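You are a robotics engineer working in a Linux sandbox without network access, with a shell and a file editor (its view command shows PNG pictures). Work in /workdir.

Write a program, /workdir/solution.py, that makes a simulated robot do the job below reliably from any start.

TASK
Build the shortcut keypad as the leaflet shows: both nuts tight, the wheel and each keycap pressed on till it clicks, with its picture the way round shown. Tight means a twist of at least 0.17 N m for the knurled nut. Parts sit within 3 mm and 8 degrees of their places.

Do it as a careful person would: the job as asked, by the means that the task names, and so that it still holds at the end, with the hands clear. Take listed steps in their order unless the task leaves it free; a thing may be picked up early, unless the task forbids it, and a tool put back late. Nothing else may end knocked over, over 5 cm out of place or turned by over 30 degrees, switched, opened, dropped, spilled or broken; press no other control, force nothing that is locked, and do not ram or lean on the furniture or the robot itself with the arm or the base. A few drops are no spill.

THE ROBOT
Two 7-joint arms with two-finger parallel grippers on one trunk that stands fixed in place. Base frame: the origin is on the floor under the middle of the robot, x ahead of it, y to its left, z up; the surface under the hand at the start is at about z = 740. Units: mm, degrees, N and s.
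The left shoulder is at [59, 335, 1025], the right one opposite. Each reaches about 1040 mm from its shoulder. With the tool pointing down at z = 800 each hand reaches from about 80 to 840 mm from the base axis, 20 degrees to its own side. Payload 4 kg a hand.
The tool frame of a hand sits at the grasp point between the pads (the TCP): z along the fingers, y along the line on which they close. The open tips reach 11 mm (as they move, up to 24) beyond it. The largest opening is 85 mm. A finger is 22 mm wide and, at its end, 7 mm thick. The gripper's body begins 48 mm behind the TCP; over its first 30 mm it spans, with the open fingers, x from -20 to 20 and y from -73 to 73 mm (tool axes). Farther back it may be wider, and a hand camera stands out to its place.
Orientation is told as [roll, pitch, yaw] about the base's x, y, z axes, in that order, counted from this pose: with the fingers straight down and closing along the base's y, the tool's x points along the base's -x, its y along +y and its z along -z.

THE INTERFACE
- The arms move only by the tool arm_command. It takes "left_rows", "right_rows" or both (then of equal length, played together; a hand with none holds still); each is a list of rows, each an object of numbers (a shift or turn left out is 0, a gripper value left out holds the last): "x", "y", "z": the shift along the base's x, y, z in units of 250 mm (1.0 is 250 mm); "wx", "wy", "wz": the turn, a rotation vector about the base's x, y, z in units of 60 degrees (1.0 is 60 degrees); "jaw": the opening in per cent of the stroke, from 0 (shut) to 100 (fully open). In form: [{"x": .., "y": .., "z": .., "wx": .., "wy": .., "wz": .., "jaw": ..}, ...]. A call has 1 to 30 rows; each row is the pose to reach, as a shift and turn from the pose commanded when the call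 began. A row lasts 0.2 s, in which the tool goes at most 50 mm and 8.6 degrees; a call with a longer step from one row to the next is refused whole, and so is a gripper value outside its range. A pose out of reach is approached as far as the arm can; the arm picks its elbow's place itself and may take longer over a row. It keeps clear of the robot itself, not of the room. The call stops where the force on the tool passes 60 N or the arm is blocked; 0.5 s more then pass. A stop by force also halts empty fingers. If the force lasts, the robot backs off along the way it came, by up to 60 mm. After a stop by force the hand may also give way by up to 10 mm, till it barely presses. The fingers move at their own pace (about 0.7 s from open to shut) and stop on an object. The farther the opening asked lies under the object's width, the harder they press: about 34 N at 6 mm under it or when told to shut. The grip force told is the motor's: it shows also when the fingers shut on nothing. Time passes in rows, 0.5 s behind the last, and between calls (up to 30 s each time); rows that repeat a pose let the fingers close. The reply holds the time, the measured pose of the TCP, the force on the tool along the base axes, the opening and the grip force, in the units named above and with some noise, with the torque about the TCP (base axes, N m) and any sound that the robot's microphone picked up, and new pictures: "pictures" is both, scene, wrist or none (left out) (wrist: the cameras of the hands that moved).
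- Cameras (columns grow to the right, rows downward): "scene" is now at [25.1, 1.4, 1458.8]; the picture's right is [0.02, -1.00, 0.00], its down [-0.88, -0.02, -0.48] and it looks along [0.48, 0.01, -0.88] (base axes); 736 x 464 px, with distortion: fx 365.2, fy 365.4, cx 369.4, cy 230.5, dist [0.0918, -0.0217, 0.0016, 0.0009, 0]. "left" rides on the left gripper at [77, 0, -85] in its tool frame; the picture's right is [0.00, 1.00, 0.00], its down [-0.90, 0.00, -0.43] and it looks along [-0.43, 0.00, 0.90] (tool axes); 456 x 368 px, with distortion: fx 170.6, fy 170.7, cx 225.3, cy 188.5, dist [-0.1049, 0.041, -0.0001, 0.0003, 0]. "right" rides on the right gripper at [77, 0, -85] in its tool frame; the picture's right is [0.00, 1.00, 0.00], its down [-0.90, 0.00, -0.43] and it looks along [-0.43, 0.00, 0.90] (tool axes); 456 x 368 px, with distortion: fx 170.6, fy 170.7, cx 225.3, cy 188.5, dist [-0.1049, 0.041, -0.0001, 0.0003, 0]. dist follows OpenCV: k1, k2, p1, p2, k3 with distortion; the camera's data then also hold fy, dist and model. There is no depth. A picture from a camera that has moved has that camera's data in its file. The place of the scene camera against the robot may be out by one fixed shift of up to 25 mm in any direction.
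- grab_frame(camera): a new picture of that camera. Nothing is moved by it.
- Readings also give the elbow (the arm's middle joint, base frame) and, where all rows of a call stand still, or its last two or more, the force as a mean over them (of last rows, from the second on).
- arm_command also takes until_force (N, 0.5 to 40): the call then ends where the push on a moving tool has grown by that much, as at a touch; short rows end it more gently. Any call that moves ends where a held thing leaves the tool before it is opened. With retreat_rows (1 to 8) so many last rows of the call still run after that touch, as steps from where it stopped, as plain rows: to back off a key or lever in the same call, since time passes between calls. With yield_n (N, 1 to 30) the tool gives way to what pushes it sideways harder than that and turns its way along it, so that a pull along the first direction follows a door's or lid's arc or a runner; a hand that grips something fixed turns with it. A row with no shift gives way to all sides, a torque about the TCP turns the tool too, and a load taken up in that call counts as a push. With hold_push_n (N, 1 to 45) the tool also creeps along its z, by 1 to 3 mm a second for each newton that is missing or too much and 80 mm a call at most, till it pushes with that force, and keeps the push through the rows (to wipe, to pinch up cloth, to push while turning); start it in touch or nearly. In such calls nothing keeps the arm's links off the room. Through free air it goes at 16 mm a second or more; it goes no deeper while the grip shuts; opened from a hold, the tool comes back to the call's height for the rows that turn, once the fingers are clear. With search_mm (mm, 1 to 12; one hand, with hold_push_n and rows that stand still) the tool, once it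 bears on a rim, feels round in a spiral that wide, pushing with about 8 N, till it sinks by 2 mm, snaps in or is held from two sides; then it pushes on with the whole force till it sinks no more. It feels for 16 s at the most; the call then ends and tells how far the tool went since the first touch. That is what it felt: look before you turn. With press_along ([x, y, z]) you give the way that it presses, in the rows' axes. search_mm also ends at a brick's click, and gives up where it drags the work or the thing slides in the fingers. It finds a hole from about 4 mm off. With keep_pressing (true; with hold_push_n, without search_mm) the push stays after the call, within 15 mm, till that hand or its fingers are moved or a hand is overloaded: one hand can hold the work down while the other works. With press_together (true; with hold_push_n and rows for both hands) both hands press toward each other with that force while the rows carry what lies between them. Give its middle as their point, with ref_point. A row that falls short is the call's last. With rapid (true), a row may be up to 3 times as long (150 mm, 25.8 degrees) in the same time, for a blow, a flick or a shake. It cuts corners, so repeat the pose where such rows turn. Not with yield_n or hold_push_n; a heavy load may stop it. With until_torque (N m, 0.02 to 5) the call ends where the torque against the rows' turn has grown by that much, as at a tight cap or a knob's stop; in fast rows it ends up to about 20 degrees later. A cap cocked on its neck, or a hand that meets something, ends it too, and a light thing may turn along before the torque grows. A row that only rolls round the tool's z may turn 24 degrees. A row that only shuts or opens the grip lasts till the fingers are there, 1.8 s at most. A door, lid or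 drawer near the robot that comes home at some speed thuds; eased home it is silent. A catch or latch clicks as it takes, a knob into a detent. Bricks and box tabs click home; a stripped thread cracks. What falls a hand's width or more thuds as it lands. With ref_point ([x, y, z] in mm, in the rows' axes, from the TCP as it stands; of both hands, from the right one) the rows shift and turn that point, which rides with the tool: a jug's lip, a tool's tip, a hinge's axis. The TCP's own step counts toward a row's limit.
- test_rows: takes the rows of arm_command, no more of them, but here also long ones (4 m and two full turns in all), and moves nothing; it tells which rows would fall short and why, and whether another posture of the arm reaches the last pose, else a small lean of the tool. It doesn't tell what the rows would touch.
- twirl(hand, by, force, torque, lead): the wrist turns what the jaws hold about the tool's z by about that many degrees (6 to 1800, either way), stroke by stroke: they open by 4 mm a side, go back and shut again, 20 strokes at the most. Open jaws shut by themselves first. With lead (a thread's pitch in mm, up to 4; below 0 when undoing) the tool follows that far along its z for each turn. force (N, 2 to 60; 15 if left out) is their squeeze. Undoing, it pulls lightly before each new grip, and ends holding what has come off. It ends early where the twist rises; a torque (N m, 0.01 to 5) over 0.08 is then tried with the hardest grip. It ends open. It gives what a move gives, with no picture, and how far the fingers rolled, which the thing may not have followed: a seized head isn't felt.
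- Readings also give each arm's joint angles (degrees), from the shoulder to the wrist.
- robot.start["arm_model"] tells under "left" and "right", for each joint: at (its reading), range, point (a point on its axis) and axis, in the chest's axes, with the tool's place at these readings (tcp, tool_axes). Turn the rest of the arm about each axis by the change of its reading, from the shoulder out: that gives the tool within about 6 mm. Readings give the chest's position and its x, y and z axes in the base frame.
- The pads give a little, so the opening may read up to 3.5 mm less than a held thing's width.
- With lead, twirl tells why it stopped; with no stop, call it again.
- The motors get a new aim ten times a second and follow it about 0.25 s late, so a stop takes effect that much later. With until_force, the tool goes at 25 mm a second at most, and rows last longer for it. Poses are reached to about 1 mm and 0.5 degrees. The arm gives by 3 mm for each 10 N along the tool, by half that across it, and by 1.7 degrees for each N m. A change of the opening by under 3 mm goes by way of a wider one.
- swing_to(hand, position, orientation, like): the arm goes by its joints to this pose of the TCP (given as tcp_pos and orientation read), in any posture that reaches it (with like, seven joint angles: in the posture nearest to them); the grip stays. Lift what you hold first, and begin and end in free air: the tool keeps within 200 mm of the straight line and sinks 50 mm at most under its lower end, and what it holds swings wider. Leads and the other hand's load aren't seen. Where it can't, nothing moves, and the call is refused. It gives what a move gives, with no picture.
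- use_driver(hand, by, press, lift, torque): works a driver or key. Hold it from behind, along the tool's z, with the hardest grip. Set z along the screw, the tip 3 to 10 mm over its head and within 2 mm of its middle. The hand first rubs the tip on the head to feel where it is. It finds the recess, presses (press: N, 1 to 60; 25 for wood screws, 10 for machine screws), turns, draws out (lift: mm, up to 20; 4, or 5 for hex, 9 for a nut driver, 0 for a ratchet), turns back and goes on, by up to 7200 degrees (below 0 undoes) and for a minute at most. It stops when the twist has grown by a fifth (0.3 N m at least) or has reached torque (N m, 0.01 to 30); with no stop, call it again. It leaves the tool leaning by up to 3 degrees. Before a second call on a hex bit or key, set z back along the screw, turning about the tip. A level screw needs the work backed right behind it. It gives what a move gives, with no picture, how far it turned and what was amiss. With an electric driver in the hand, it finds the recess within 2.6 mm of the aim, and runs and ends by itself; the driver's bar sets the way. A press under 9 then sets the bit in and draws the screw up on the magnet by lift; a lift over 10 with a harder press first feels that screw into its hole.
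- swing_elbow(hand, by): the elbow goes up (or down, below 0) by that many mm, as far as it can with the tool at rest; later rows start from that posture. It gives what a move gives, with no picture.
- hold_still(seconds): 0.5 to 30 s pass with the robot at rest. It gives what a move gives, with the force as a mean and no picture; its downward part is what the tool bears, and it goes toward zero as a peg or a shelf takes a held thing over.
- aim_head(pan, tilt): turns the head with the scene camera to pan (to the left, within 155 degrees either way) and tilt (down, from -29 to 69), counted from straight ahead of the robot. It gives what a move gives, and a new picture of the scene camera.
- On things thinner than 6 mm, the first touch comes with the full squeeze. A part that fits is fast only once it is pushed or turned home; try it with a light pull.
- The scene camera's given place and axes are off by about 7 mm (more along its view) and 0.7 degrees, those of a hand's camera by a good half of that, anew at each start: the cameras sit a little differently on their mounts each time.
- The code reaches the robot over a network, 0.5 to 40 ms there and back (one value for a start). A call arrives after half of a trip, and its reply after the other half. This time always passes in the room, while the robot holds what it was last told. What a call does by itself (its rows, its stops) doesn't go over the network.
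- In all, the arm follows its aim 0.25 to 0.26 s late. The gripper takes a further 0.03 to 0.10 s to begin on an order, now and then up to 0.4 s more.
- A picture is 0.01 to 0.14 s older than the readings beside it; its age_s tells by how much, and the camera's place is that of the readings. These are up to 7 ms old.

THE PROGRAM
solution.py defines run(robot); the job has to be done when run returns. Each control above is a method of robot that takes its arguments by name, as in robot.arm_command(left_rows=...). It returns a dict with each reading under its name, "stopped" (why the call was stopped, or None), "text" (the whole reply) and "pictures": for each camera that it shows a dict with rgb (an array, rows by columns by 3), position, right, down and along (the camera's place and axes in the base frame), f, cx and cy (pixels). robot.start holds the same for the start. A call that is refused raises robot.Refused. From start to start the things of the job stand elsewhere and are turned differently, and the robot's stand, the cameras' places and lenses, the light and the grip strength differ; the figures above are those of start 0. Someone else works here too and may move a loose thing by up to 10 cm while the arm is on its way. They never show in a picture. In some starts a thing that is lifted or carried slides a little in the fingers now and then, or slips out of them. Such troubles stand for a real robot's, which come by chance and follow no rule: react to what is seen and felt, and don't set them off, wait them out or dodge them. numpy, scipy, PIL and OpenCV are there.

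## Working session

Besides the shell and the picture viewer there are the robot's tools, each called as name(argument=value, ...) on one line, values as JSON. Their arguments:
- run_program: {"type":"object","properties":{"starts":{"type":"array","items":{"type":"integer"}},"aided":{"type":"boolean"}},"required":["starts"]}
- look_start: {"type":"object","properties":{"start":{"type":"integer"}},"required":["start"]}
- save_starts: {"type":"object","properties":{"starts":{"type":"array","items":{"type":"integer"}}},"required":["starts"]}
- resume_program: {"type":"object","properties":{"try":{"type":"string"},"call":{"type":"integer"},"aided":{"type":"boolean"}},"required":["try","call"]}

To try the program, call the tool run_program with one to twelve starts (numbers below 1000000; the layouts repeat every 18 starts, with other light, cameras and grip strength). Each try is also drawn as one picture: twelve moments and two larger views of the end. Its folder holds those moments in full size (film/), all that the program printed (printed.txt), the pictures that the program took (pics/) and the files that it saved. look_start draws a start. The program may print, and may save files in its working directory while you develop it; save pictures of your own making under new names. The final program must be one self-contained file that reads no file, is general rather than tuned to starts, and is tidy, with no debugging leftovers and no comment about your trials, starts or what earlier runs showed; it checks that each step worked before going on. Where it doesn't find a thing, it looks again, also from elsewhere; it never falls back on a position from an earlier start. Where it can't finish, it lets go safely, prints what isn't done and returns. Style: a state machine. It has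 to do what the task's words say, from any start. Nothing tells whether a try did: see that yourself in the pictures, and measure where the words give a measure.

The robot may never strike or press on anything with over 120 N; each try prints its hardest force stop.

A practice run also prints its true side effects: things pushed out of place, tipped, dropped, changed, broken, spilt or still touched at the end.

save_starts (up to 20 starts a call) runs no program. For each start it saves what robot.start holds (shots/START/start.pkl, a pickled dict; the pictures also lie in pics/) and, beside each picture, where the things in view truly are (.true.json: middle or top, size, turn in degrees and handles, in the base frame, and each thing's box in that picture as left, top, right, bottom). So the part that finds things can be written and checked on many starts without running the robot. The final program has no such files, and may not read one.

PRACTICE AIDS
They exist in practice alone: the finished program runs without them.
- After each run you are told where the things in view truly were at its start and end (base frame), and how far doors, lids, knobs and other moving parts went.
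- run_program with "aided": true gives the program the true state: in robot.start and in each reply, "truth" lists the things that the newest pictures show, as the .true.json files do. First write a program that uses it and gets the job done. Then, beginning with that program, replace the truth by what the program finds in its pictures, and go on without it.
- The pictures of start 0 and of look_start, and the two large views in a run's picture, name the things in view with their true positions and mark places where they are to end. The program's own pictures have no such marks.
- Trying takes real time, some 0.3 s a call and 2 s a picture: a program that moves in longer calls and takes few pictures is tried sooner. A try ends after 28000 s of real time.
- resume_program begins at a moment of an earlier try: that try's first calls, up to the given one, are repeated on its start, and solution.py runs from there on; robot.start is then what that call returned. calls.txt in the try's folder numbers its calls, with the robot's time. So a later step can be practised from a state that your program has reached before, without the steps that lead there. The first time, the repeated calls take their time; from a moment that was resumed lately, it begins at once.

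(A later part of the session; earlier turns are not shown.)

```bash
cd /workdir; sed -n 1,520p solution.py
```

```text
"""Builds the shortcut keypad of the leaflet: battery, board, plate, two nuts, eight caps, wheel.

Lengths are in mm and angles in degrees. Poses are 4 x 4 matrices in the base frame, with
heights counted from the table top. A part's frame lies in the middle of its underside. The
keypad's x axis points to the wheel. A hand's frame lies at the TCP with z up and y along the
closing line; its camera rides on the -x side.
"""
import re
from collections import namedtuple
from contextlib import suppress
from dataclasses import dataclass, field, replace
from itertools import permutations, product

import cv2
import numpy as np
from numpy.linalg import inv, norm
from scipy.ndimage import (binary_opening, distance_transform_edt, gaussian_filter,
                           gaussian_filter1d, label, maximum_filter)
from scipy.optimize import least_squares
from scipy.spatial import cKDTree
from scipy.spatial.transform import Rotation

TABLE = 740.0


class Setback(Exception):
    """A step did not work out; the text says what was seen or felt."""


# ---------------------------------------------------------------- geometry

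def frame(x=0.0, y=0.0, z=0.0, yaw=0.0, pitch=0.0, roll=0.0):
    pose = np.eye(4)
    pose[:3, :3] = Rotation.from_euler("xyz", [roll, pitch, yaw], degrees=True).as_matrix()
    pose[:3, 3] = x, y, z
    return pose


def moved(pose, points):
    return np.asarray(points, float) @ pose[:3, :3].T + pose[:3, 3]


def heading(pose):
    return np.degrees(np.arctan2(pose[1, 0], pose[0, 0]))


def level(pose, z):
    """The pose set upright at height z."""
    return frame(pose[0, 3], pose[1, 3], z, heading(pose))


def tilt(pose):
    return norm(turn_between(pose, level(pose, 0)))


def lies_flat(pose):
    return abs(pose[2, 3]) < 3 and tilt(pose) < 3


def apart(a, b):
    return norm(a[:2, 3] - b[:2, 3])


def wrap(angle, period=360.0):
    return (angle + period / 2) % period - period / 2


def turn_between(a, b):
    """The rotation vector that takes pose a to pose b."""
    return Rotation.from_matrix(b[:3, :3] @ a[:3, :3].T).as_rotvec(degrees=True)


def agree(a, b, distance, angle):
    return apart(a, b) < distance and norm(turn_between(a, b)) < angle


def lattice(half_x, half_y, step):
    """A grid of points in the plane z = 0, indexed [x, y], with the origin in its middle."""
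    nx, ny = int(half_x / step), int(half_y / step)
    x, y = np.mgrid[-nx:nx + 1, -ny:ny + 1] * float(step)
    return np.dstack([x, y, 0 * x])


def block(x, y, length, width, bottom, top):
    return [[x - length / 2, y - width / 2, bottom], [x + length / 2, y + width / 2, top]]


def screened(points, eye, blocks):
    """Tells for each point whether one of the blocks lies between it and the eye."""
    def crossed(origins, low, high):
        ray = eye - origins + 1e-9
        a, b = (low + 0.02 - origins) / ray, (high - 0.02 - origins) / ray
        enter, leave = np.minimum(a, b).max(-1), np.maximum(a, b).min(-1)
        return (leave > np.maximum(enter, 0)) & (enter < 1)

    blocks = np.reshape(blocks, (-1, 2, 3))
    hit = crossed(points, blocks[:, 0].min(0, initial=0), blocks[:, 1].max(0, initial=0))
    hit[hit] = np.any([crossed(points[hit], *corners) for corners in blocks], 0)
    return hit


def gap(pose, balls, solids):
    """The least distance from balls (x, y, z, radius) riding on a pose to (pose, blocks) solids."""
    least = 1000.0
    for place, blocks in solids:
        points = moved(inv(place) @ pose, balls[:, :3])[:, None]
        low, high = np.array(blocks, float).transpose(1, 0, 2)
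        distance = norm(points - np.clip(points, low, high), axis=2) - balls[:, 3:]
        least = min(least, distance.min())
    return least


# ---------------------------------------------------------------- the parts

def disc(x, y, radius):
    """Flat shapes are functions that give each point's distance from the shape, below 0 inside."""
    return lambda p: np.hypot(p[..., 0] - x, p[..., 1] - y) - radius


def ring(x, y, radius, width):
    return lambda p: np.abs(disc(x, y, radius)(p)) - width / 2


def polygon(*corners):
    corners = np.array(corners, float)
    normals = (np.roll(corners, -1, 0) - corners)[:, ::-1] * [1, -1]
    normals /= norm(normals, axis=1, keepdims=True)
    normals *= np.sign(((corners - corners.mean(0)) * normals).sum(1, keepdims=True))
    return lambda p: ((p[..., None, :2] - corners) * normals).sum(-1).max(-1)


def bar(x0, y0, x1, y1, width):
    a, b, side = np.array([[x0, y0], [x1, y1], [y0 - y1, x1 - x0]], float)
    side *= width / 2 / norm(side)
    return polygon(a + side, b + side, b - side, a - side)


def square(x, y, side):
    return bar(x - side / 2, y, x + side / 2, y, side)


def box_rim(x, y, length, width, z):
    """Rims are arrays of points on an edge with their tangents: x, y, z, dx, dy, dz."""
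    rim = []
    for side in (-1, 1):
        rim += [(x + t, y + side * width / 2, z, 1, 0, 0) for t in spaced(length)]
        rim += [(x + side * length / 2, y + t, z, 0, 1, 0) for t in spaced(width)]
    return np.array(rim, float)


def spaced(length):
    return np.linspace(-0.5, 0.5, int(length / 2.1)) * (length - 3.6)


def round_rim(x, y, diameter, z):
    angle = np.linspace(0, 2 * np.pi, max(int(2 * diameter), 16), endpoint=False)
    c, s = np.cos(angle), np.sin(angle)
    return np.c_[x + diameter / 2 * c, y + diameter / 2 * s, z + 0 * c, -s, c, 0 * c]


@dataclass(eq=False)
class Kind:
    """What a part looks like, how it is held and how it goes on."""
    name: str
    size: tuple             # length, width, height
    period: float           # the turn after which it looks the same; 0 if it is round
    face: tuple             # half length, half width and height of the patch with its pattern
    pattern: list           # (shade, shape), painted in this order on shade 0
    contrast: tuple         # the weights of red, green and blue that bring the pattern out
    grip: tuple             # where along x it is held, its width there, height of the fingertips
    shifts: tuple = ()      # how far along x from there it can also be held
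    entry: float = 0.0      # height of its underside where it first meets the keypad
    seat: float = 0.0       # height of its underside when it is home
    tint: tuple = None      # its lightness, redness and yellowness against the table
    least: float = 0.4      # the least quality of a fit that counts as a find
    toppled: bool = False
    rims: list = field(default_factory=list)
    blocks: list = field(default_factory=list)

    @property
    def long(self):
        return self.size[0] > 100

    @property
    def coloured(self):
        return abs(sum(self.contrast)) < 0.1

    def bulk(self, margin=0.0):
        length, width, height = self.size
        return [block(0, 0, length + 2 * margin, width + 2 * margin, 0, height)]


LIGHT, DARK = (0.33, 0.33, 0.33), (-0.33, -0.33, -0.33)
RED, GREEN, BLUE = (1.0, -1.0, 0.0), (-0.6, 1.0, -0.4), (-0.5, -0.5, 1.0)
YELLOW, GOLD = (0.5, 0.5, -1.0), (1.0, 0.0, -0.55)
KEYS = [(x, y) for y in (17, -17) for x in (-50, -27, -4, 19)]
STUDS = [(-83, 0), (83, 0)]
SHAFT = (49, 0)

CASE = Kind(
    "case", (190, 58, 43), 180, (106, 41, 13),
    [(1, bar(-97, 0, 97, 0, 62)), (0, bar(-28.3, 0, 28.3, 0, 29)), (1, bar(-25.3, 0, 25.3, 0, 23))],
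    BLUE, (0, 58, 5),
    rims=[box_rim(0, 0, 189.6, 57.7, 19), box_rim(0, 0, 189.6, 57.7, 0),
          box_rim(0, 0, 132, 52, 19), box_rim(0, 0, 132, 52, 7.1)]
    + [round_rim(*stud, 4.4, 42.5) for stud in STUDS],
    blocks=[block(0, 0, 189.6, 57.7, 0, 7.1)]
    + [block(0, side * 27.42, 189.6, 2.85, 0, 19) for side in (-1, 1)]
    + [block(side * 80.4, 0, 28.8, 57.7, 0, 19) for side in (-1, 1)]
    + [block(*stud, 8, 8, 0, 42.5) for stud in STUDS])
BATTERY = Kind(
    "battery", (50, 22, 11.3), 180, (30, 15, 11.3),
    [(1, bar(side * 20.5, 0, side * 25, 0, 22)) for side in (-1, 1)], YELLOW, (0, 22, 3),
    shifts=(-17, 17), entry=10, seat=7.2, tint=(0.56, 0.01, 0.01), least=0.5,
    rims=[box_rim(0, 0, 50, 22, 11.3), box_rim(0, 0, 50, 22, 0)],
    blocks=[block(0, 0, 50, 22, 0, 11.3)])
BOARD = Kind(
    "board", (190, 58, 22), 360, (103, 37, 3),
    [(1, bar(-95, 0, 95, 0, 58)), (0, square(*SHAFT, 11))]
    + [(-0.3, square(*key, 15)) for key in KEYS], GREEN, (-4, 48, 2.2),
    shifts=(-46, -23, 23), entry=42.5, seat=19,
    rims=[box_rim(0, 0, 190, 58, 1.65), box_rim(0, 0, 190, 58, 0),
          box_rim(*SHAFT, 10, 10, 11.4), round_rim(*SHAFT, 6, 22)]
    + [round_rim(*stud, 7.3, 1.65) for stud in STUDS]
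    + [box_rim(*key, side, side, z) for key in KEYS
       for side, z in ((13.6, 1.65), (13.6, 9.4), (7, 13.5))],
    blocks=[block(0, 0, 190, 58, 0, 1.65), block(*SHAFT, 6, 6, 1, 22)]
    + [block(*key, side, side, 1, z) for key in KEYS
       for side, z in ((13.6, 9.4), (10, 13.2), (5, 17))])
PLATE = Kind(
    "plate", (190, 58, 8), 360, (103, 37, 8),
    [(1, bar(-95, 0, 95, 0, 58)), (-0.5, square(*SHAFT, 12.8))]
    + [(-0.5, square(*key, 14.7)) for key in KEYS], LIGHT, (0, 58, 1),
    shifts=(-66, -44, -22, 22, 44, 66), entry=42.5, seat=20.8,
    rims=[box_rim(0, 0, 190.3, 58.3, 8), box_rim(0, 0, 190, 58, 0), box_rim(*SHAFT, 12.8, 12.8, 8)]
    + [round_rim(*stud, 6.4, 8) for stud in STUDS]
    + [box_rim(*key, 14.7, 14.7, 8) for key in KEYS],
    blocks=[block(0, 0, 190, 58, 0, 8)])
NUT = Kind(
    "nut", (23, 23, 16), 0, (14, 14, 16), [(1, disc(0, 0, 11.4)), (-1, disc(0, 0, 3.1))],
    LIGHT, (0, 22.8, 4.5), entry=42.5, seat=28.8, tint=(0.2, 0.03, 0.06), least=0.62,
    rims=[round_rim(0, 0, 22.8, 16), round_rim(0, 0, 6.1, 16)])
WHEEL = Kind(
    "wheel", (22, 22, 17), 0, (14, 14, 16.5), [(1, disc(0, 0, 10.6))],
    GOLD, (0, 22, 4), entry=41.5, seat=30.8, tint=(-0.67, 0.2, 0.7),
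    rims=[round_rim(0, 0, 21, 16.3)])

# The leaflet leans back on its stand; its frame lies in the middle of its foot.
SHEET = frame(roll=63) @ frame(y=148.5)
SHEET_RIM = box_rim(0, 0, 420, 297, 0)[::3]
LEAFLET = Kind(
    "leaflet", (420, 135, 265), 360, (240, 30, 0), [(1, bar(-212, 30, 212, 30, 60))], LIGHT, None,
    rims=[np.c_[moved(SHEET, SHEET_RIM[:, :3]), SHEET_RIM[:, 3:] @ SHEET[:3, :3].T]])


def keycap(colour, tint, contrast, *icon):
    half = 7 if sum(contrast) > 0 else 6.3
    return Kind(colour + " keycap", (18, 18, 12.6), 360, (half, half, 12.6),
                [(1, shape) for shape in icon], contrast, (0, 18, 1.5),
                entry=36, seat=32.6, tint=tint, least=0.45)


# In the order of KEYS: back, forward, drop, magnifier; house, tick, flag, heart.
CAPS = [
    keycap("red", (-0.47, 0.68, 0.48), LIGHT,
           bar(5.6, 0, -1, 0, 3.6), polygon((0, 5.3), (-6.05, 0), (0, -5.3))),
    keycap("green", (-0.47, -0.36, 0.15), LIGHT,
           bar(-5.6, 0, 1, 0, 3.6), polygon((0, 5.3), (6.05, 0), (0, -5.3))),
    keycap("yellow", (-0.18, 0.18, 1.04), DARK,
           disc(0, -2, 3.35), polygon((-2.75, -0.4), (2.75, -0.4), (0, 5.7))),
    keycap("blue", (-0.31, -0.22, -0.48), (1.3, 0.0, -0.3),
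           ring(-1.7, 1.7, 3.35, 2.05), bar(0.65, -0.65, 5.45, -5.45, 2.15)),
    keycap("white", (0.18, 0.03, 0.08), DARK,
           bar(0, -5, 0, 1, 7.15), polygon((-5.5, 0.25), (5.5, 0.25), (0, 5.5))),
    keycap("black", (-0.75, 0.05, 0.09), LIGHT,
           bar(-5.15, 0.2, -1.1, -4.15, 2.15), bar(-1.7, -4.35, 5.55, 5.1, 2.15)),
    keycap("orange", (-0.39, 0.51, 0.79), (-1.0, 0.0, 0.0),
           bar(-3.45, -5.6, -3.45, 5.6, 0.95), polygon((-3.45, 5.6), (4.95, 2.3), (-3.45, -0.85))),
    keycap("purple", (-0.21, 0.24, -0.24), LIGHT,
           disc(2.8, 1.8, 3.25), disc(-2.8, 1.8, 3.25), disc(0, 0, 2),
           polygon((-6.25, 0.6), (6.25, 0.6), (0, -6.4))),
]


def toppled(kind, top, period, contrast, *pattern, rims=()):
    """A small part upside down, or on its side with its top towards -x, as seen from above."""
    width, _, height = kind.size
    length = width + height - top
    return replace(kind, size=(length, width, top), face=(length / 2 + 5, width / 2 + 5, top),
                   period=period, contrast=contrast, pattern=pattern, rims=rims,
                   grip=(0, kind.grip[1], 1.5), least=kind.least if rims else 0.2, toppled=True)


def toppled_cap(cap):
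    lightness, *colour = cap.tint
    body = LIGHT if lightness > 0 else DARK
    if norm(colour) > 0.2:
        body = colour / norm(colour) @ [RED, YELLOW]
    socket = (2 if body is DARK else 0.3, square(0, 0, 4.5))
    return [toppled(cap, 18, 180, body, (1, bar(-5.8, 0, 5.8, 0, 18))),
            toppled(cap, 12.6, 90, body, (1, square(0, 0, 18)), socket)]


TOPPLED = {
    NUT: [toppled(NUT, 23, 180, LIGHT, (1, bar(-6.3, 0, 6.3, 0, 21))),
          toppled(NUT, 16, 0, LIGHT, *NUT.pattern,
                  rims=[round_rim(0, 0, 22.8, 12), round_rim(0, 0, 6.1, 16)])],
    WHEEL: [toppled(WHEEL, 22, 360, GOLD,
                    (1, bar(-8.5, 0, 0, 0, 19)), (-0.7, bar(-4.5, 0, 8.5, 0, 21))),
            replace(toppled(WHEEL, 17, 0, DARK, (1, disc(0, 0, 3.8))), face=(8, 8, 17), least=0.62,
                    rims=[round_rim(0, 0, 21, 17), round_rim(0, 0, 7.6, 17)])],
    **{cap: toppled_cap(cap) for cap in CAPS}}

# The leaflet's steps: each part with its place on the keypad.
STEPS = ([(BATTERY, (0, 0)), (BOARD, (0, 0)), (PLATE, (0, 0))] + [(NUT, stud) for stud in STUDS]
         + [(CAPS[i], KEYS[i]) for i in (0, 1, 4, 5, 2, 6, 3, 7)] + [(WHEEL, SHAFT)])


def keypad_after(steps):
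    """The case with the parts of these steps on it, as one part."""
    steps = [(CASE, (0, 0)), *steps]
    cover = max(i for i, (kind, _) in enumerate(steps) if kind.long)
    top = steps[cover][0]
    blocks = [corners + [*place, kind.seat] for kind, place in steps
              for corners in np.array(kind.blocks or kind.bulk())]
    rims = [rim + [*place, kind.seat, 0, 0, 0] for kind, place in steps[cover:]
            for rim in kind.rims]
    keypad = replace(top, name="keypad", size=(190, 58, 48), grip=CASE.grip, shifts=(), rims=rims,
                     blocks=blocks, face=(*top.face[:2], top.face[2] + top.seat))
    caps = [(kind.tint, square(*place, 20)) for kind, place in steps if kind in CAPS]
    if len(caps) > 5:       # they hide so much of the plate that their colours are the better mark
        return replace(keypad, contrast=RED, face=(75, 37, 41),
                       pattern=[(3 * tint[1], shape) for tint, shape in caps])
    marks = [(2 * tint[0] + 0.3, shape) for tint, shape in caps]
    if steps[-1][0] is BATTERY:
        marks = [(-1, bar(-26, 0, 26, 0, 24)), (0, bar(-21, 0, 21, 0, 26))]
    return replace(keypad, pattern=top.pattern + marks)


# ---------------------------------------------------------------- seeing

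class View:
    """A picture, the pose of its camera, and the (pose, blocks) solids that hide parts of it."""

    def __init__(self, picture, pose, screens=()):
        self.picture, self.pose, self.screens = picture, pose, list(screens)
        self.rgb = np.asarray(picture["rgb"], np.float32)

    def pixels(self, points):
        lens = self.picture
        x, y, z = np.moveaxis(moved(inv(self.pose), points), -1, 0)
        x, y = x / np.maximum(z, 1.0), y / np.maximum(z, 1.0)
        k1, k2, p1, p2, k3 = lens["dist"]
        r = np.minimum(x * x + y * y, 4.0)
        gain = 1 + r * (k1 + r * (k2 + r * k3))
        u = x * gain + 2 * p1 * x * y + p2 * (r + 2 * x * x)
        v = y * gain + 2 * p2 * x * y + p1 * (r + 2 * y * y)
        return np.stack([lens["f"] * u + lens["cx"], lens["fy"] * v + lens["cy"]], -1) - 0.5

    def sees(self, points):
        pixels = self.pixels(points)
        seen = ((pixels > 3) & (pixels < np.array(self.rgb.shape[1::-1]) - 4)).all(-1)
        for place, blocks in self.screens:
            local = inv(place)
            seen &= ~screened(moved(local, points), moved(local, self.pose[:3, 3]), blocks)
        return seen

    def sample(self, pixels):
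        return cv2.remap(self.rgb, pixels.astype(np.float32), None, cv2.INTER_CUBIC,
                         borderMode=cv2.BORDER_REPLICATE).clip(0)

    def colours(self, points):
        return self.sample(self.pixels(points))


FLAT = ("x", "y", "yaw")
FREE = (*FLAT, "z", "pitch", "roll")
NUDGES = [(0, 0, 0, 0), (2, 2, 0, 1), (2, -2, 0, -1), (-2, 2, 0, -1), (-2, -2, 0, 1)]


def changed(pose, axes, amounts):
    return pose @ frame(**dict(zip(axes, amounts)))


def tints(rgb):
    """Lightness, redness and yellowness on a logarithmic scale."""
    return np.log(rgb + 8) @ np.array([LIGHT, RED, YELLOW], np.float32).T


def shades(view, kind, points):
    """The picture at these points, in the contrast that suits a part, about its mean."""
    rgb = view.colours(points)
    rgb = np.log(rgb + 8) if kind.coloured else 2 * np.sqrt(rgb / (np.median(rgb) + 8))
    return ((rgb - rgb.mean((0, 1))) @ kind.contrast).astype(np.float32)


def painted(kind, points, blur):
    shade = np.zeros(points.shape[:2])
    step = norm(points[1, 0] - points[0, 0])
    for value, shape in kind.pattern:
        shade += (value - shade) * np.clip(0.5 - shape(points) / step, 0, 1)
    return gaussian_filter(shade, blur / step).astype(np.float32)


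def peaks(score, spacing, least):
    """Indices of the local maxima above a least score, the best first."""
    found = np.argwhere((score == maximum_filter(score, spacing)) & (score > least))
    return sorted(map(tuple, found), key=lambda index: -score[index])


def correlation(image, seen, pattern, weight):
    """The normalised correlation of a weighted pattern with what is seen of an image."""
    weight = weight / weight.sum()
    share = cv2.matchTemplate(seen, weight, cv2.TM_CCORR).clip(0.01)
    a, b, aa, bb, ab = (
        cv2.matchTemplate(seen * image ** i, weight * pattern ** j, cv2.TM_CCORR) / share
        for i, j in ((1, 0), (0, 1), (2, 0), (0, 2), (1, 1)))
    spread = np.sqrt((np.abs(aa - a * a) + 0.03 ** 2) * np.maximum(bb - b * b, 0.03))
    return (ab - a * b) / spread * np.interp(share, [0.3, 0.6, 1], [0, 0.85, 1])


def match(view, kind, around, radius, step, yaws):
    """Slides and turns a part's pattern about a pose; gives (correlation, pose), the best first."""
    half_x, half_y, height = kind.face
    span = np.hypot(half_x, half_y) + step
    patch = lattice(span, span, step)
    window = (np.clip(0.5 + (half_x - np.abs(patch[..., 0])) / step, 0, 1)
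              * np.clip(0.5 + (half_y - np.abs(patch[..., 1])) / step, 0, 1))
    stencil = np.dstack([painted(kind, patch, max(0.85, 0.6 * step)), window]).astype(np.float32)
    middle = len(patch) // 2
    grid = lattice(*(np.broadcast_to(radius, 2) + span), step)
    points = moved(around @ frame(z=height), grid)
    image, seen = shades(view, kind, points), view.sees(points).astype(np.float32)
    best, best_yaw = -1.0, 0.0
    for yaw in yaws:
        turn = cv2.getRotationMatrix2D((middle, middle), float(yaw), 1)
        pattern, weight = cv2.split(cv2.warpAffine(stencil, turn, stencil.shape[:2]))
        score = correlation(image, seen, pattern, weight)
        best, best_yaw = np.maximum(best, score), np.where(score > best, yaw, best_yaw)
    return [(best[i], around @ frame(*grid[middle:, middle:][i], best_yaw[i]))
            for i in peaks(best, int(half_y / step) * 2 + 1, 0.4)[:12]]


def align(view, kind, pose):
    """Shifts, lifts and tilts a pose until the part's face looks most like its pattern."""
    step = kind.face[1] / 18
    patch = lattice(*kind.face[:2], step) + [0, 0, kind.face[2]]

    def standard(image):
        values = gaussian_filter(image, blur)[seen]
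        return (values - values.mean()) / (norm(values - values.mean()) + 1e-6)

    for blur in np.linspace(2.5, 0.8, 12):
        seen = view.sees(moved(pose, patch))
        if seen.mean() < 0.3:
            break
        here, *near = (standard(shades(view, kind, moved(changed(pose, FREE, nudge), patch)))
                       for nudge in np.eye(7, 6, -1) / 2)
        slopes, error = 2 * (near - here), standard(painted(kind, patch, 0.7)) - here
        change = np.linalg.solve(slopes @ slopes.T + 1e-5 * np.eye(6), slopes @ error)
        pose = changed(pose, FREE, change)
    return pose


class Edges:
    """The strongest colour steps within reach pixels of a part's visible rims."""

    def __init__(self, view, kind, pose, reach):
        rims = np.vstack(kind.rims)
        number = np.concatenate([np.full(len(rim), i) for i, rim in enumerate(kind.rims)])
        seen = view.sees(moved(pose, rims[:, :3]))
        seen &= ~screened(rims[:, :3], moved(inv(pose), view.pose[:3, 3]), kind.blocks)
        if seen.sum() < 14:
            raise Setback(f"too little of the {kind.name} is in view")
        self.view, self.points, number = view, rims[seen, :3], number[seen]
        pixels = view.pixels(moved(pose, self.points))
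        along = view.pixels(moved(pose, self.points + 0.1 * rims[seen, 3:])) - pixels
        along /= norm(along, axis=1, keepdims=True) + 1e-12
        self.across = along[:, ::-1] * [-1, 1]

        offsets = np.arange(-reach - 1, reach + 1.01, 0.25)
        lines = pixels[:, None] + offsets[:, None] * self.across[:, None]
        profile = np.mean([view.sample(lines + s * along[:, None]) for s in (-0.8, 0, 0.8)], 0)
        slope = 4 * norm(gaussian_filter1d(profile, 2.4, axis=1, order=1, mode="nearest"), axis=2)
        crest = (slope == maximum_filter(slope, (1, 3))) & (np.abs(offsets) <= reach)
        pick = (crest * slope * np.exp(-0.5 * (offsets / reach) ** 2)).argmax(1)
        a, b, c = (slope[np.arange(len(pick)), pick + i] for i in (-1, 0, 1))
        offset = offsets[pick] + 0.125 * (a - c) / np.minimum(a - 2 * b + c, -1e-6) * crest.any(1)
        self.found = pixels + offset[:, None] * self.across
        self.strength = crest.any(1) * b / (b + 5)

        # Rims that run side by side in the picture cannot be told apart and count for less.
        i, j = cKDTree(pixels).query_pairs(3.0, output_type="ndarray").T
        twins = (number[i] != number[j]) & (np.abs((along[i] * along[j]).sum(1)) > 0.8)
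        self.trust = np.ones(len(pixels))
        self.trust[np.r_[i[twins], j[twins]]] = 0.3
        self.ways = rims[seen, 3:5].T ** 2 + 1e-3

    def distances(self, pose):
        return ((self.view.pixels(moved(pose, self.points)) - self.found) * self.across).sum(1)

    def misfit(self, pose):
        return self.distances(pose) * self.strength * self.trust

    def support(self, pose):
        """From 0 to 1: how much of the rims, along and across the part, lies on clear edges."""
        hits = self.strength * np.exp(-self.distances(pose) ** 2)
        return np.sqrt(np.prod([np.average(hits, weights=self.trust * way) for way in self.ways]))


def solve(misfit, count, reach):
    """The small corrections that bring a misfit in pixels to its least, outliers aside."""
    return least_squares(lambda v: np.r_[misfit(v), 0.02 * v], np.zeros(count), loss="cauchy",
                         f_scale=max(0.2, reach / 8), max_nfev=15).x


def refine(view, kind, pose, free=FLAT):
    """Fits a part that lies close to a pose; gives (quality from 0 to 1, pose)."""
    if not kind.rims:
        found = match(view, kind, pose, 1.6, 0.2, np.arange(-9, 9.1, 1.5))
```

```bash
cd /workdir; sed -n 520,1060p solution.py
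```

```text
        found = match(view, kind, pose, 1.6, 0.2, np.arange(-9, 9.1, 1.5))
        return (2 * found[0][0] - 1.2, found[0][1]) if found else (0.0, pose)
    free = [axis for axis in free if kind.period or axis != "yaw"]
    try:
        for reach in (5, 3, 2, 1.5) if kind.long else (2, 1.5, 1.5):
            edges = Edges(view, kind, pose, reach)
            change = solve(lambda v: edges.misfit(changed(pose, free, v)), len(free), reach)
            pose = changed(pose, free, change)
    except Setback:
        return 0.0, pose
    return edges.support(pose), pose


def right_colour(view, kind, pose, score):
    """Whether a keycap's colour, set against the picture's mostly grey middle, is the right one.

    White says little, so a doubtful white cap must also be lighter than all around it."""
    if "keycap" not in kind.name:
        return True
    grey = np.median(tints(view.rgb[20:200:4, ::4]), (0, 1))
    face, beyond = (tints(view.colours(moved(pose @ frame(z=kind.face[2]), points)))
                    for points in (lattice(7, 7, 1), round_rim(0, 0, 36, 0)[None, :, :3]))
    if kind.tint[0] > 0 and score < 0.91 and pose[2, 3] < 20:
        if np.percentile(beyond[..., 0], 88) > np.median(face[:, [0, -1], 0]) - 0.15:
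            return False
    errors = [norm((face.mean((0, 1)) - grey - cap.tint)[1:]) for cap in (kind, *CAPS)]
    return errors[0] < min(errors) + 0.2


def fits(view, kind, around, radius, sway=180.0, free=FLAT, heights=(0,)):
    """(quality, pose) of all that passes for a part within radius mm and sway degrees of a pose."""
    step, stride = (2.0, 3.0) if kind.long else (1.0, 6.0) if kind is BATTERY else (0.8, 10.0)
    count = int(min(sway, kind.period / 2) / stride)
    yaws = np.arange(-count, count + 1) * stride
    for height in heights:
        found = match(view, kind, frame(z=height) @ around, radius, step, yaws)
        for score, rough in found[:4]:
            if free is FREE:
                guesses = [align(view, kind, rough)]
            elif kind.long:
                guesses = [rough @ frame(*nudge) for nudge in NUDGES if score > found[0][0] - 0.15]
            elif score > 0.55 and right_colour(view, kind, rough, score):
                guesses = [rough]
            else:
                continue
            for quality, pose in (refine(view, kind, guess, free) for guess in guesses):
                if quality > kind.least:
                    yield quality + score / 4, pose


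def unrivalled(view, kind, quality, top):
    """Whether no other small part fits better than that with its top at this pose."""
    rivals = [] if kind.blocks else CAPS + [WHEEL] * (kind.toppled and kind.tint[2] > 0.3)
    return all(fit[0] < quality for other in rivals if other.name != kind.name
               for fit in fits(view, other, top @ frame(z=-other.face[2]), 5))


def best_fit(view, candidates):
    """(kind, pose) of the best of these (quality, pose, kind) that has no rival; None if none."""
    for quality, pose, kind in sorted(candidates, key=lambda fit: -fit[0]):
        if unrivalled(view, kind, quality, pose @ frame(z=kind.face[2])):
            return kind, pose
    return None, None


def find(view, kind, *where):
    return best_fit(view, [(*fit, kind) for fit in fits(view, kind, *where)])[1]


def find_fallen(view, part, around, keypad):
    """(kind, pose) of a part that may have toppled, or have come to lie on top of others."""
    around, candidates = level(around, 0), []
    free, heights = (FREE, (5, 20, 35)) if part.blocks else (FLAT, {NUT.seat, part.seat + 2})
    for kind in (part, *TOPPLED.get(part, ())):
        doubt = 0.05 * kind.toppled
        for quality, pose in fits(view, kind, around, 110):
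            meant = part is NUT and bool(kind.rims) and apart(pose, around) < 30    # of the two
            candidates.append((quality - doubt + 0.3 * meant, pose, kind))
        for quality, pose in fits(view, kind, around, 70, 180, free, heights):
            borne = (np.abs((inv(keypad) @ pose)[:2, 3]) < [98, 32]).all()
            distinct = quality > 0.82 or kind.coloured      # the keypad has grey squares too
            if pose[2, 3] > 0 and not lies_flat(pose) and (part.blocks or borne and distinct):
                candidates.append((quality - doubt - 0.04, pose, kind))
    return best_fit(view, candidates)


def in_place(view, keypad, kind, place):
    """Whether a part is on its place. A long one is seen as the keypad's top, and a nut is felt."""
    if kind.long or kind is NUT:
        return True
    seat = keypad @ frame(*place, kind.seat)
    return any(agree(pose, seat, 3, 8) for _, pose in fits(view, kind, seat, 5, 10))


def mount_correction(sightings, kind):
    """How a hand's camera sits off its assumed place, from (view, pose) sightings of one part.

    Gives that correction, the part's pose and the least support among the views."""
    edges = [Edges(view, kind, pose, 1.5) for view, pose in sightings]
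    correction, pose = np.eye(4), level(sightings[0][1], 0)

    def apparent(view, change):
        camera = view.pose @ correction @ frame(*change[:6])
        return view.pose @ inv(camera) @ pose @ frame(change[6], change[7], 0, change[8])

    def misfit(change):
        return np.concatenate([e.misfit(apparent(e.view, change)) for e in edges])

    for reach in (40, 8, 2, 1.5, 1.5):
        change = solve(misfit, 9, reach)
        seen = [apparent(e.view, change) for e in edges]
        correction = correction @ frame(*change[:6])
        pose = pose @ frame(change[6], change[7], 0, change[8])
        if reach < 10:
            edges = [Edges(e.view, kind, place, min(reach, 2)) for e, place in zip(edges, seen)]
    return correction, pose, min(e.support(place) for e, place in zip(edges, seen))


# ---------------------------------------------------------------- the table from above

FIELD = frame(480, -20)         # the middle of what is searched, and its half length and width
FIELD_SIZE = (330, 560)


def camera_pose(picture):
    pose = frame(*(np.array(picture["position"]) - [0, 0, TABLE]))
    u, _, v = np.linalg.svd(np.c_[picture["right"], picture["down"], picture["along"]])
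    pose[:3, :3] = u @ v
    return pose


class Survey:
    """What the head camera shows: the bare table, the leaflet, the larger parts, small spots."""

    def __init__(self, view, wanted):
        """Wanted maps each larger part that is to be found to its last known pose, or to None."""
        self.view = view
        self.points = moved(FIELD, lattice(*FIELD_SIZE, 2))
        self.tint = tints(view.colours(self.points))
        self.leaflet = self.find_leaflet()
        view.screens = [(pose, [block(0, 0, 436, 313, -20, 5)]) for pose, _ in self.leaflet]
        smooth, self.table = self.find_table()
        self.parts = {}
        for kind, known in wanted.items():
            pose = self.find_part(kind, known)
            if pose is not None:
                self.parts[kind] = pose
                view.screens.append((pose, np.array(kind.blocks) + [[-5, -5, -1], [5, 5, 0]]))
        self.open = self.table & view.sees(self.points)
        self.bare = self.open & smooth
        self.margin = distance_transform_edt(self.open, 2)
        self.room = distance_transform_edt(self.bare, 2)
        self.inland = distance_transform_edt(self.table, 2)
        self.spots = self.find_spots()

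    def find_leaflet(self):
        """The leaflet as a list of solids, empty if it is not seen."""
        found = match(self.view, LEAFLET, frame(720), (200, 300), 4, np.arange(-120, -59, 2))
        refined = [refine(self.view, LEAFLET, pose @ frame(x)) for _, pose in found[:3]
                   for x in (-36, -18, 0, 18, 36)]
        quality, pose = max(refined, key=lambda fit: fit[0], default=(0, None))
        return [(pose @ SHEET, [block(0, 0, 420, 297, -20, 0)])] if quality > 0.3 else []

    def find_table(self):
        """Masks of what is grey and smooth, and of the table top with all that lies on it."""
        tint = gaussian_filter(self.tint, (1.2, 1.2, 0))
        middle = norm(self.points[..., :2] - [450, 0], axis=2) < 180
        grey = norm((tint - np.median(tint[middle], 0))[..., 1:], axis=2) < 0.12
        even = norm(np.dstack(np.gradient(tint, axis=(0, 1))), axis=2) < 0.032
        smooth = binary_opening(grey & even & self.view.sees(self.points), np.ones((5, 5)))
        patches = label(smooth)[0]
        main = patches == 1 + np.bincount(patches[middle], minlength=2)[1:].argmax()
        if main.sum() < 5000:
            raise Setback("the table is not seen")
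        outline = cv2.convexHull(np.argwhere(main)[:, ::-1])
        return smooth, cv2.fillConvexPoly(np.zeros(main.shape, np.uint8), outline, 1) > 0

    def find_part(self, kind, known):
        step, stride = (4, 6) if kind.long else (2.5, 12)
        if known is None:
            found = match(self.view, kind, FIELD, FIELD_SIZE, step, range(0, kind.period, stride))
        else:
            found = match(self.view, kind, known, 110, step, range(-18, 19, stride))
        found = [pose for _, pose in found if self.value(self.table, pose[:3, 3])]
        refined = [fit for pose in found[:3]
                   for fit in match(self.view, kind, pose, 6, 1.5, range(-5, 6))]
        return max(refined + [(0.6, known)], key=lambda fit: fit[0])[1]

    def find_spots(self):
        """(pose, tint) of everything small that stands out from the table around it."""
        weight = self.bare[..., None] + 1e-4
        ground = gaussian_filter(self.tint * weight, (7, 7, 0)) / gaussian_filter(weight, (7, 7, 0))
        relief = (self.tint - ground) * self.open[..., None]
        strength = gaussian_filter(norm(relief * [1.7, 1, 1], axis=2), 3)
        colour = gaussian_filter(relief, (2.5, 2.5, 0))
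        eye = self.view.pose[:3, 3]
        middles = self.points + (eye - self.points) * 8 / eye[2]
        return [(frame(*middles[i][:2]), colour[i]) for i in peaks(strength, 11, 0.17)
                if self.margin[i] > 9]

    def value(self, layer, points):
        """What a map of the table holds at these points."""
        index = np.rint((points[..., :2] - self.points[0, 0, :2]) / 2).astype(int)
        index = index.clip(0, np.array(layer.shape) - 1)
        return layer[index[..., 0], index[..., 1]]


# ---------------------------------------------------------------- the arms

MOUNT = frame(-77, 0, 85, yaw=90, roll=154.55)
TRAVEL = 92.0       # TCP height at which fingers and load clear the finished keypad
GIVE = 0.5          # mm by which the arm yields to each N along the tool
POSTURE = [0, 20, 0, 85, 0, 75, 120]    # joint angles with the elbow up and no joint near its end


def overhang(opening):
    """How far the fingertips reach beyond the TCP."""
    return float(np.interp(opening, [0, 22, 35, 48, 58, 72, 85],
                           [24.0, 23.9, 23.0, 21.3, 19.3, 15.6, 10.8]))


def hand_blocks(opening):
    """What the gripper hides from its own camera."""
    blocks = [block(0, 0, 50, 150, 45, 80)]
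    for side in (-1, 1):
        blocks += [block(0, side * (opening / 2 + 8), 24, 15, -overhang(opening) - 1, 20),
                   block(0, side * (opening / 2 + 24), 40, 50, 32 - overhang(opening), 50)]
    return blocks


def hand_balls(opening):
    """Balls that enclose the fingers, the gripper, its camera and the wrist."""
    tip = -overhang(opening)
    balls = [(0, 0, z, 46) for z in range(95, 340, 30)]
    balls += [(-77, y, 98, 26) for y in (-35, 0, 35)]
    for side in (-1, 1):
        balls += [(0, side * 48, z, 26) for z in (52, 72)]
        for x in (-7, 0, 7):
            balls += [(x, side * (opening / 2 + r), tip + z, r)
                      for z, r in ((4, 4), (11, 4), (19, 5), (28, 6), (38, 8), (50, 14))]
    return np.array(balls, float)


class Hand:
    """One arm. It scatters about its aim, the more the faster it goes, so the aim is tracked."""

    def __init__(self, robot, side):
        self.robot, self.side = robot, side
        self.sign = 1 if side == "left" else -1
        self.shoulder = np.array([59, 335 * self.sign, 285])
        self.rest = frame(400, 420 * self.sign, 280, 80 * self.sign)
        self.mount, self.calibrated = MOUNT, False
        self.clicked = False        # a part was heard to go home, and not to come off again
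        self.read(robot.start)
        self.aim, self.doubt = self.pose[:3, 3].copy(), 1.0

    def read(self, reply):
        x, y, z = reply[self.side + "_tcp_pos"]
        roll, pitch, yaw = reply[self.side + "_orientation"]
        self.pose = frame(x, y, z - TABLE, yaw, pitch, roll)
        joints = np.array(reply[self.side + "_joint angles"])
        rough = self.neutral((x, y)) - self.sign * joints[6]
        self.yaw = rough + wrap(yaw - rough)
        self.contorted = np.abs(joints - POSTURE)[:6].max() > 100
        self.opening = reply[self.side + "_grip_width"]
        self.push = reply[self.side + "_force"][2]
        self.mean_push = reply.get(self.side + "_mean force", reply[self.side + "_force"])[2]
        self.twist = reply[self.side + "_ft_torque"][2]
        self.gripping = reply[self.side + "_grasp_force"] > 5
        self.stopped = reply["stopped"] or ""
        heard = " ".join(re.findall("^heard.*", reply["text"], re.MULTILINE))
        for sound in re.findall("snap|click|pop", heard):
            self.clicked = sound != "pop"

    def stretch(self, pose):
        """How far the wrist is from the shoulder in this pose."""
        return norm(moved(pose, [0, 0, 309.5]) - self.shoulder)

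    def reaches(self, pose):
        return 243 < self.stretch(pose) < 721

    def neutral(self, place):
        """The yaw at which the last joint is in the middle of its range at this place."""
        x, y = place[0] - self.shoulder[0], place[1] - self.shoulder[1]
        return np.degrees(np.arctan2(y, x)) + 165 * self.sign

    def wound(self, pose):
        """How far the last joint is from the middle of its range in this pose."""
        return wrap(heading(pose) - self.neutral(pose[:2, 3]))

    def winding(self, pose):
        """How far the last joint has to turn on the way to this pose."""
        return abs(self.wound(pose) - self.wound(self.pose))

    def play(self, steps, jaw=None, **options):
        """Runs rows given as (shift in mm, rotation vector in degrees); jaw is in mm."""
        steps = np.array(steps, float)
        rows = [dict(zip(("x", "y", "z", "wx", "wy", "wz"), step))
                for step in (steps / [250, 250, 250, 60, 60, 60]).tolist()]
        if jaw is not None:
            rows[0]["jaw"] = float(np.clip(jaw / 0.85, 0, 100))
        carrying, width = self.gripping and jaw is None, self.opening
        reply = self.robot.arm_command(**{self.side + "_rows": rows}, **options)
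        self.read(reply)

        self.aim = self.aim + steps[-1, :3]
        miss = self.pose[:3, 3] - self.aim - [0, 0, GIVE * self.push * (abs(self.push) > 2)]
        stride = norm(np.diff(steps[:, :3], axis=0, prepend=0), axis=1)[-1]
        scatter = 0.45 + min(stride, 8 if "until_force" in options else 50) / 18
        if "until_force" in options and self.stopped or "hold_push_n" in options:
            self.aim[2], miss[2] = self.aim[2] + miss[2], 0
        if re.search("the measured one|short by", reply["text"]) or norm(miss) > 3 + 4 * scatter:
            self.aim, self.doubt = self.aim + miss, scatter ** 2
        elif stride > 0.3 and "hold_push_n" not in options:
            gain = self.doubt / (self.doubt + scatter ** 2)
            self.aim, self.doubt = self.aim + gain * miss, (1 - gain) * self.doubt + 0.03
        lost = not self.gripping or self.opening < width - 4 or "left the tool" in self.stopped
        if carrying and lost:
            self.gripping = False
            raise Setback("the part slipped out of the fingers")

    def stay(self, rows=1, jaw=None, **options):
        self.play(np.zeros((rows, 6)), jaw, **options)

    def move(self, goal, pace=25.0, **options):
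        """A short straight move, at most pace mm in a row."""
        step = np.r_[goal[:3, 3] - self.aim, turn_between(self.pose, goal)]
        count = min(int(max(norm(step[:3]) / pace, norm(step[3:]) / 8.4)) + 1, 30)
        self.play(np.linspace(0, 1, count + 1)[1:, None] * step, **options)

    def to_height(self, z, pace=25.0, **options):
        goal = self.pose.copy()
        goal[:3, 3] = *self.aim[:2], z
        self.move(goal, pace, **options)

    def roll(self, angle, stride, **options):
        count = max(int(np.ceil(abs(angle) / stride)), 1)
        self.play(np.linspace(0, 1, count + 1)[1:, None] * [0, 0, 0, 0, 0, angle], **options)

    def stir(self, radius, force):
        """Pushes lightly and rubs in a spiral, out and back, so that a part finds its way in."""
        phase = np.linspace(0, 1, 31)[1:]
        spiral = radius * np.sin(np.pi * phase) * np.exp(8j * np.pi * phase)
        self.play(np.c_[spiral.real, spiral.imag, np.zeros((30, 4))], hold_push_n=force)

    def course(self, corners, pivot, pace=48.0, swing=23.0):
        """Stations (x, y, z, yaw) from here by way of corners; the wrist rolls at number pivot."""
        places = [self.aim] + [pose[:3, 3] for pose in corners]
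        marks = [np.r_[place, self.yaw - self.neutral(self.aim)] for place in places[:pivot + 1]]
        marks += [np.r_[place, self.wound(corners[-1])] for place in places[pivot:]]
        stations = [np.r_[self.aim, self.yaw]]
        for a, b in zip(marks, marks[1:]):
            length = norm(b[:3] - a[:3])
            for count in range(int(length / pace) + 1, 100):
                leg = np.linspace(a, b, count + 1)
                leg[:, 3] += self.neutral(leg.T)
                if np.abs(np.diff(leg[:, 3])).max() < (8.4 if length else swing):
                    break
            stations += list(leg[1:])
        return np.array(stations)

    def follow(self, stations, jaw=None):
        for first in range(0, len(stations) - 1, 30):
            steps = stations[first + 1:first + 31] - stations[first]
            self.play(np.insert(steps, [3, 3], 0, axis=1), jaw)
            if self.stopped:
                raise Setback(f"the {self.side} hand was stopped on its way")
        if norm(self.pose[:3, 3] - stations[-1, :3]) > 14 or abs(self.yaw - stations[-1, 3]) > 4:
            raise Setback(f"the {self.side} hand fell short of its goal")

    def unwind(self):
        """Swings the arm into its usual posture, high above the table."""
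        self.to_height(400)
        for ahead in (0, 80, -80):
            x, y = (self.rest[:2, 3] + [ahead, 0]).tolist()
            with suppress(self.robot.Refused):
                self.read(self.robot.swing_to(hand=self.side, position=[x, y, TABLE + 400],
                                              orientation=[0, 0, 80 * self.sign], like=POSTURE))
                self.aim, self.doubt = self.pose[:3, 3].copy(), 1.0
                return

    def look(self):
        """A picture from the hand, once the arm has come to rest."""
        self.stay()
        picture = self.robot.grab_frame(camera=self.side)["pictures"][self.side]
        return View(picture, self.pose @ self.mount, [(self.pose, hand_blocks(self.opening))])


# ---------------------------------------------------------------- planning

SLACK = 9.0         # how much wider than a part the fingers open
NARROW = 4.0        # the least room that a hand needs beside anything tall
DETOUR = 6.0        # the strain at which it is better to set a part aside and take it anew
LOW = 28.0          # the height at which a load clears the loose parts,
HIGH = 53.0         # and at which it clears the keypad
STOOPS = (15, 30)   # the leans of a hand that takes a part at the edge of its reach
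TIP = (-30, 50)     # the leans with which it takes a toppled part and puts it down again

# A hand's yaw and pitch against a part, and how far from the usual place it takes hold.
Grip = namedtuple("Grip", "turn lean shift", defaults=(0, 0))


def breadth(kind, turn):
    """How wide a part is between the fingers."""
    return kind.size[0] if kind.blocks and turn % 180 else kind.grip[1]


def hold(kind, turn, lean=0, shift=0):
    """The pose of a hand that holds a part, in the part's frame. Leaning lifts the camera."""
    (x, _, tips), width = kind.grip, breadth(kind, turn)
    tips += 11 * abs(np.sin(np.radians(lean)))
    return frame(x, 0, tips, turn) @ frame(shift, pitch=lean) @ frame(z=overhang(width))


def askew(kind, grip):
    """Whether a grip takes a small part any way round, just to get it out of a tight spot."""
    return bool(grip.shift) and not kind.blocks


def opening_for(kind, grip):
    return breadth(kind, grip.turn) + SLACK * (2 if kind.toppled or askew(kind, grip) else 1)


def hover(kind, pose, grip):
    """The upright pose from which a hand looks at a part before it takes it."""
    overhead = kind.toppled and not kind.rims       # an outline is seen best from straight above
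    ahead = 70 if overhead else 3 * max(grip.lean, 0)
    return level(pose @ hold(kind, grip.turn), TRAVEL + pose[2, 3]) @ frame(ahead)


def loaded(kind):
    """Balls that enclose a hand and the part between its fingers."""
    load = [(x, y, -12, 24) for x in range(-78, 79, 26) for y in (-12, 12) if kind.long]
    return np.vstack([hand_balls(kind.grip[1] + SLACK), *load])


def cheapest(options):
    """Of tuples that begin with a cost, the one that costs least; None if none is possible."""
    best = min(options, key=lambda option: option[0], default=(np.inf,))
    return best if best[0] < np.inf else None


class Planner:
    """Chooses hands, grips, places and routes on a surveyed table."""

    def __init__(self, hands, scene=None):
        self.hands, self.scene, self.tall = hands, scene, []
        if scene is not None:
            across = scene.points[scene.table][:, 1]
            beside = [block(500, y, 1200, 400, -100, 200)       # furniture may flank the table
                      for y in (across.max() + 235, across.min() - 235)]
            self.tall = scene.leaflet + [(np.eye(4), beside)]

    def strain(self, hand, pose, balls):
        """How awkward a pose is for a hand: 0 if it is easy, infinite if it cannot be taken."""
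        clear = gap(pose, balls, self.tall) if hand.reaches(pose) else 0
        if clear < NARROW:
            return np.inf
        wound = hand.sign * hand.wound(pose)
        least, most = (-150, 60) if tilt(pose) < 40 else (-75, -75)
        return (max(least - wound, wound - most, 0) / 60 + max(hand.stretch(pose) - 674, 0) / 50
                + max(-hand.sign * pose[1, 3] - 220, 0) / 8 + max(45 - clear, 0) / 6)

    def clearest(self, courses, balls):
        """The first of these courses that keeps well clear of all that is tall, else the best."""
        best = (NARROW, None)
        for stations in courses:
            gaps = [gap(frame(*station), balls, self.tall) for station in stations]
            if min(gaps) > min(35, gaps[0] - 2, gaps[-1] - 2):
                return stations
            best = max(best, (min(gaps), stations), key=lambda option: option[0])
        if best[1] is None:
            raise Setback("there is no clear way past the leaflet")
        return best[1]

    def route(self, hand, goal, balls):
        """A short course to a goal."""
        here = frame(*hand.aim)
        top = max(here[2, 3], goal[2, 3])
        hub = frame(400, np.clip((here[1, 3] + goal[1, 3]) / 2, -180, 180), top)
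        ways = [([goal], 0), ([goal], 1), ([hub, goal], 1)]
        ways += [([level(here, z), level(goal, z), goal], 1) for z in (top, 330)]
        ways += [([end @ frame(yaw=yaw) @ frame(130), goal], 1)
                 for end in (here, goal) for yaw in range(0, 360, 45)]
        return self.clearest((hand.course(way, pivot) for way, pivot in ways
                              if all(map(hand.reaches, way[:-1]))), balls)

    def haul(self, hand, kind, held, goal, keypad):
        """A low course that keeps a load over bare table, where a fall does the least harm."""
        scene = self.scene
        over_keypad = (np.abs(moved(inv(keypad), scene.points)[..., :2]) < [103, 37]).all(-1)
        harm = 0.15 + (scene.room < 6) + 4 * over_keypad + 8 * (scene.inland < 20)
        load = moved(held, lattice(kind.size[0] / 2 + 8, kind.size[1] / 2 + 8, 8)) @ [1, 1j, 0]

        def below(layer, stations):
            x, y, _, yaw = stations.T[..., None]
            points = x + 1j * y + np.exp(1j * np.radians(yaw)) * load.ravel()
            return scene.value(layer, np.dstack([points.real, points.imag])).max(1)

        def risk(stations):
            strides = norm(np.diff(stations, axis=0) * [1, 1, 0, 0.5], axis=1)
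            return below(harm, stations)[1:] @ strides

        middle = (hand.aim + goal[:3, 3]) / 2
        corners = [keypad @ frame(x, y) for x, y in product((-135, 135), (-65, 65))]
        ways = [[frame(*middle + shift)] for shift in lattice(150, 150, 50).reshape(-1, 3)]
        courses = [hand.course([level(pose, hand.aim[2]) for pose in (*way, goal)], pivot, 24, 8.4)
                   for way in [[], *ways, *permutations(corners, 2)] if all(map(hand.reaches, way))
                   for pivot in range(len(way) + 2)]
        for stations in courses:
            crossing = maximum_filter(below(over_keypad, stations), 3)
            stations[:, 2] = np.where(crossing, HIGH, LOW) - held[2, 3]
        return self.clearest(sorted(courses, key=risk), loaded(kind))

    def approach(self, hand, kind, over, keypad, tried):
        """(cost, lookout, brink): poses beside the keypad to see it from and to cross over from.

        Lookouts that have been tried before, or that lie over loose parts, are avoided."""
        x, y, z = moved(inv(keypad), over[:3, 3])
        balls, options = loaded(kind), []
        for side, yaw, ahead in product((-1, 1), (0, 180), (45, 20, 0)):
            beside = side * (46 + 0.7 * kind.size[1])
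            lookout = keypad @ frame(0, beside, z, yaw) @ frame(ahead)
            brink = frame(*moved(keypad, [x, beside, z]), heading(over))
            cost = self.strain(hand, lookout, balls) + self.strain(hand, brink, balls)
            cost += sum(agree(lookout, other, 12, 20) for other in tried)
            cost += any((np.abs((inv(lookout) @ spot)[:2, 3]) < kind.face[:2]).all()
                        for spot, _ in self.scene.spots)
            cost += apart(lookout, hand.pose) / 200 + norm(turn_between(lookout, over)) / 60
            options.append((cost - side * y / 10 - ahead / 30, lookout, brink))
        return cheapest(options)

    def viewpoint(self, spot):
        """(cost, hand, pose) from which a spot on the table is seen well."""
        balls = hand_balls(70)
        poses = [(frame(*spot[:2, 3], TRAVEL, yaw) @ frame(ahead), cost)
                 for yaw in range(0, 360, 20) for ahead, cost in ((40, 0), (0, 2), (90, 2))]
        return cheapest((cost + self.strain(hand, pose, balls) + apart(pose, hand.pose) / 500
                         + hand.winding(pose) / 300 - hand.calibrated, hand, pose)
                        for hand, (pose, cost) in product(self.hands, poses))
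```

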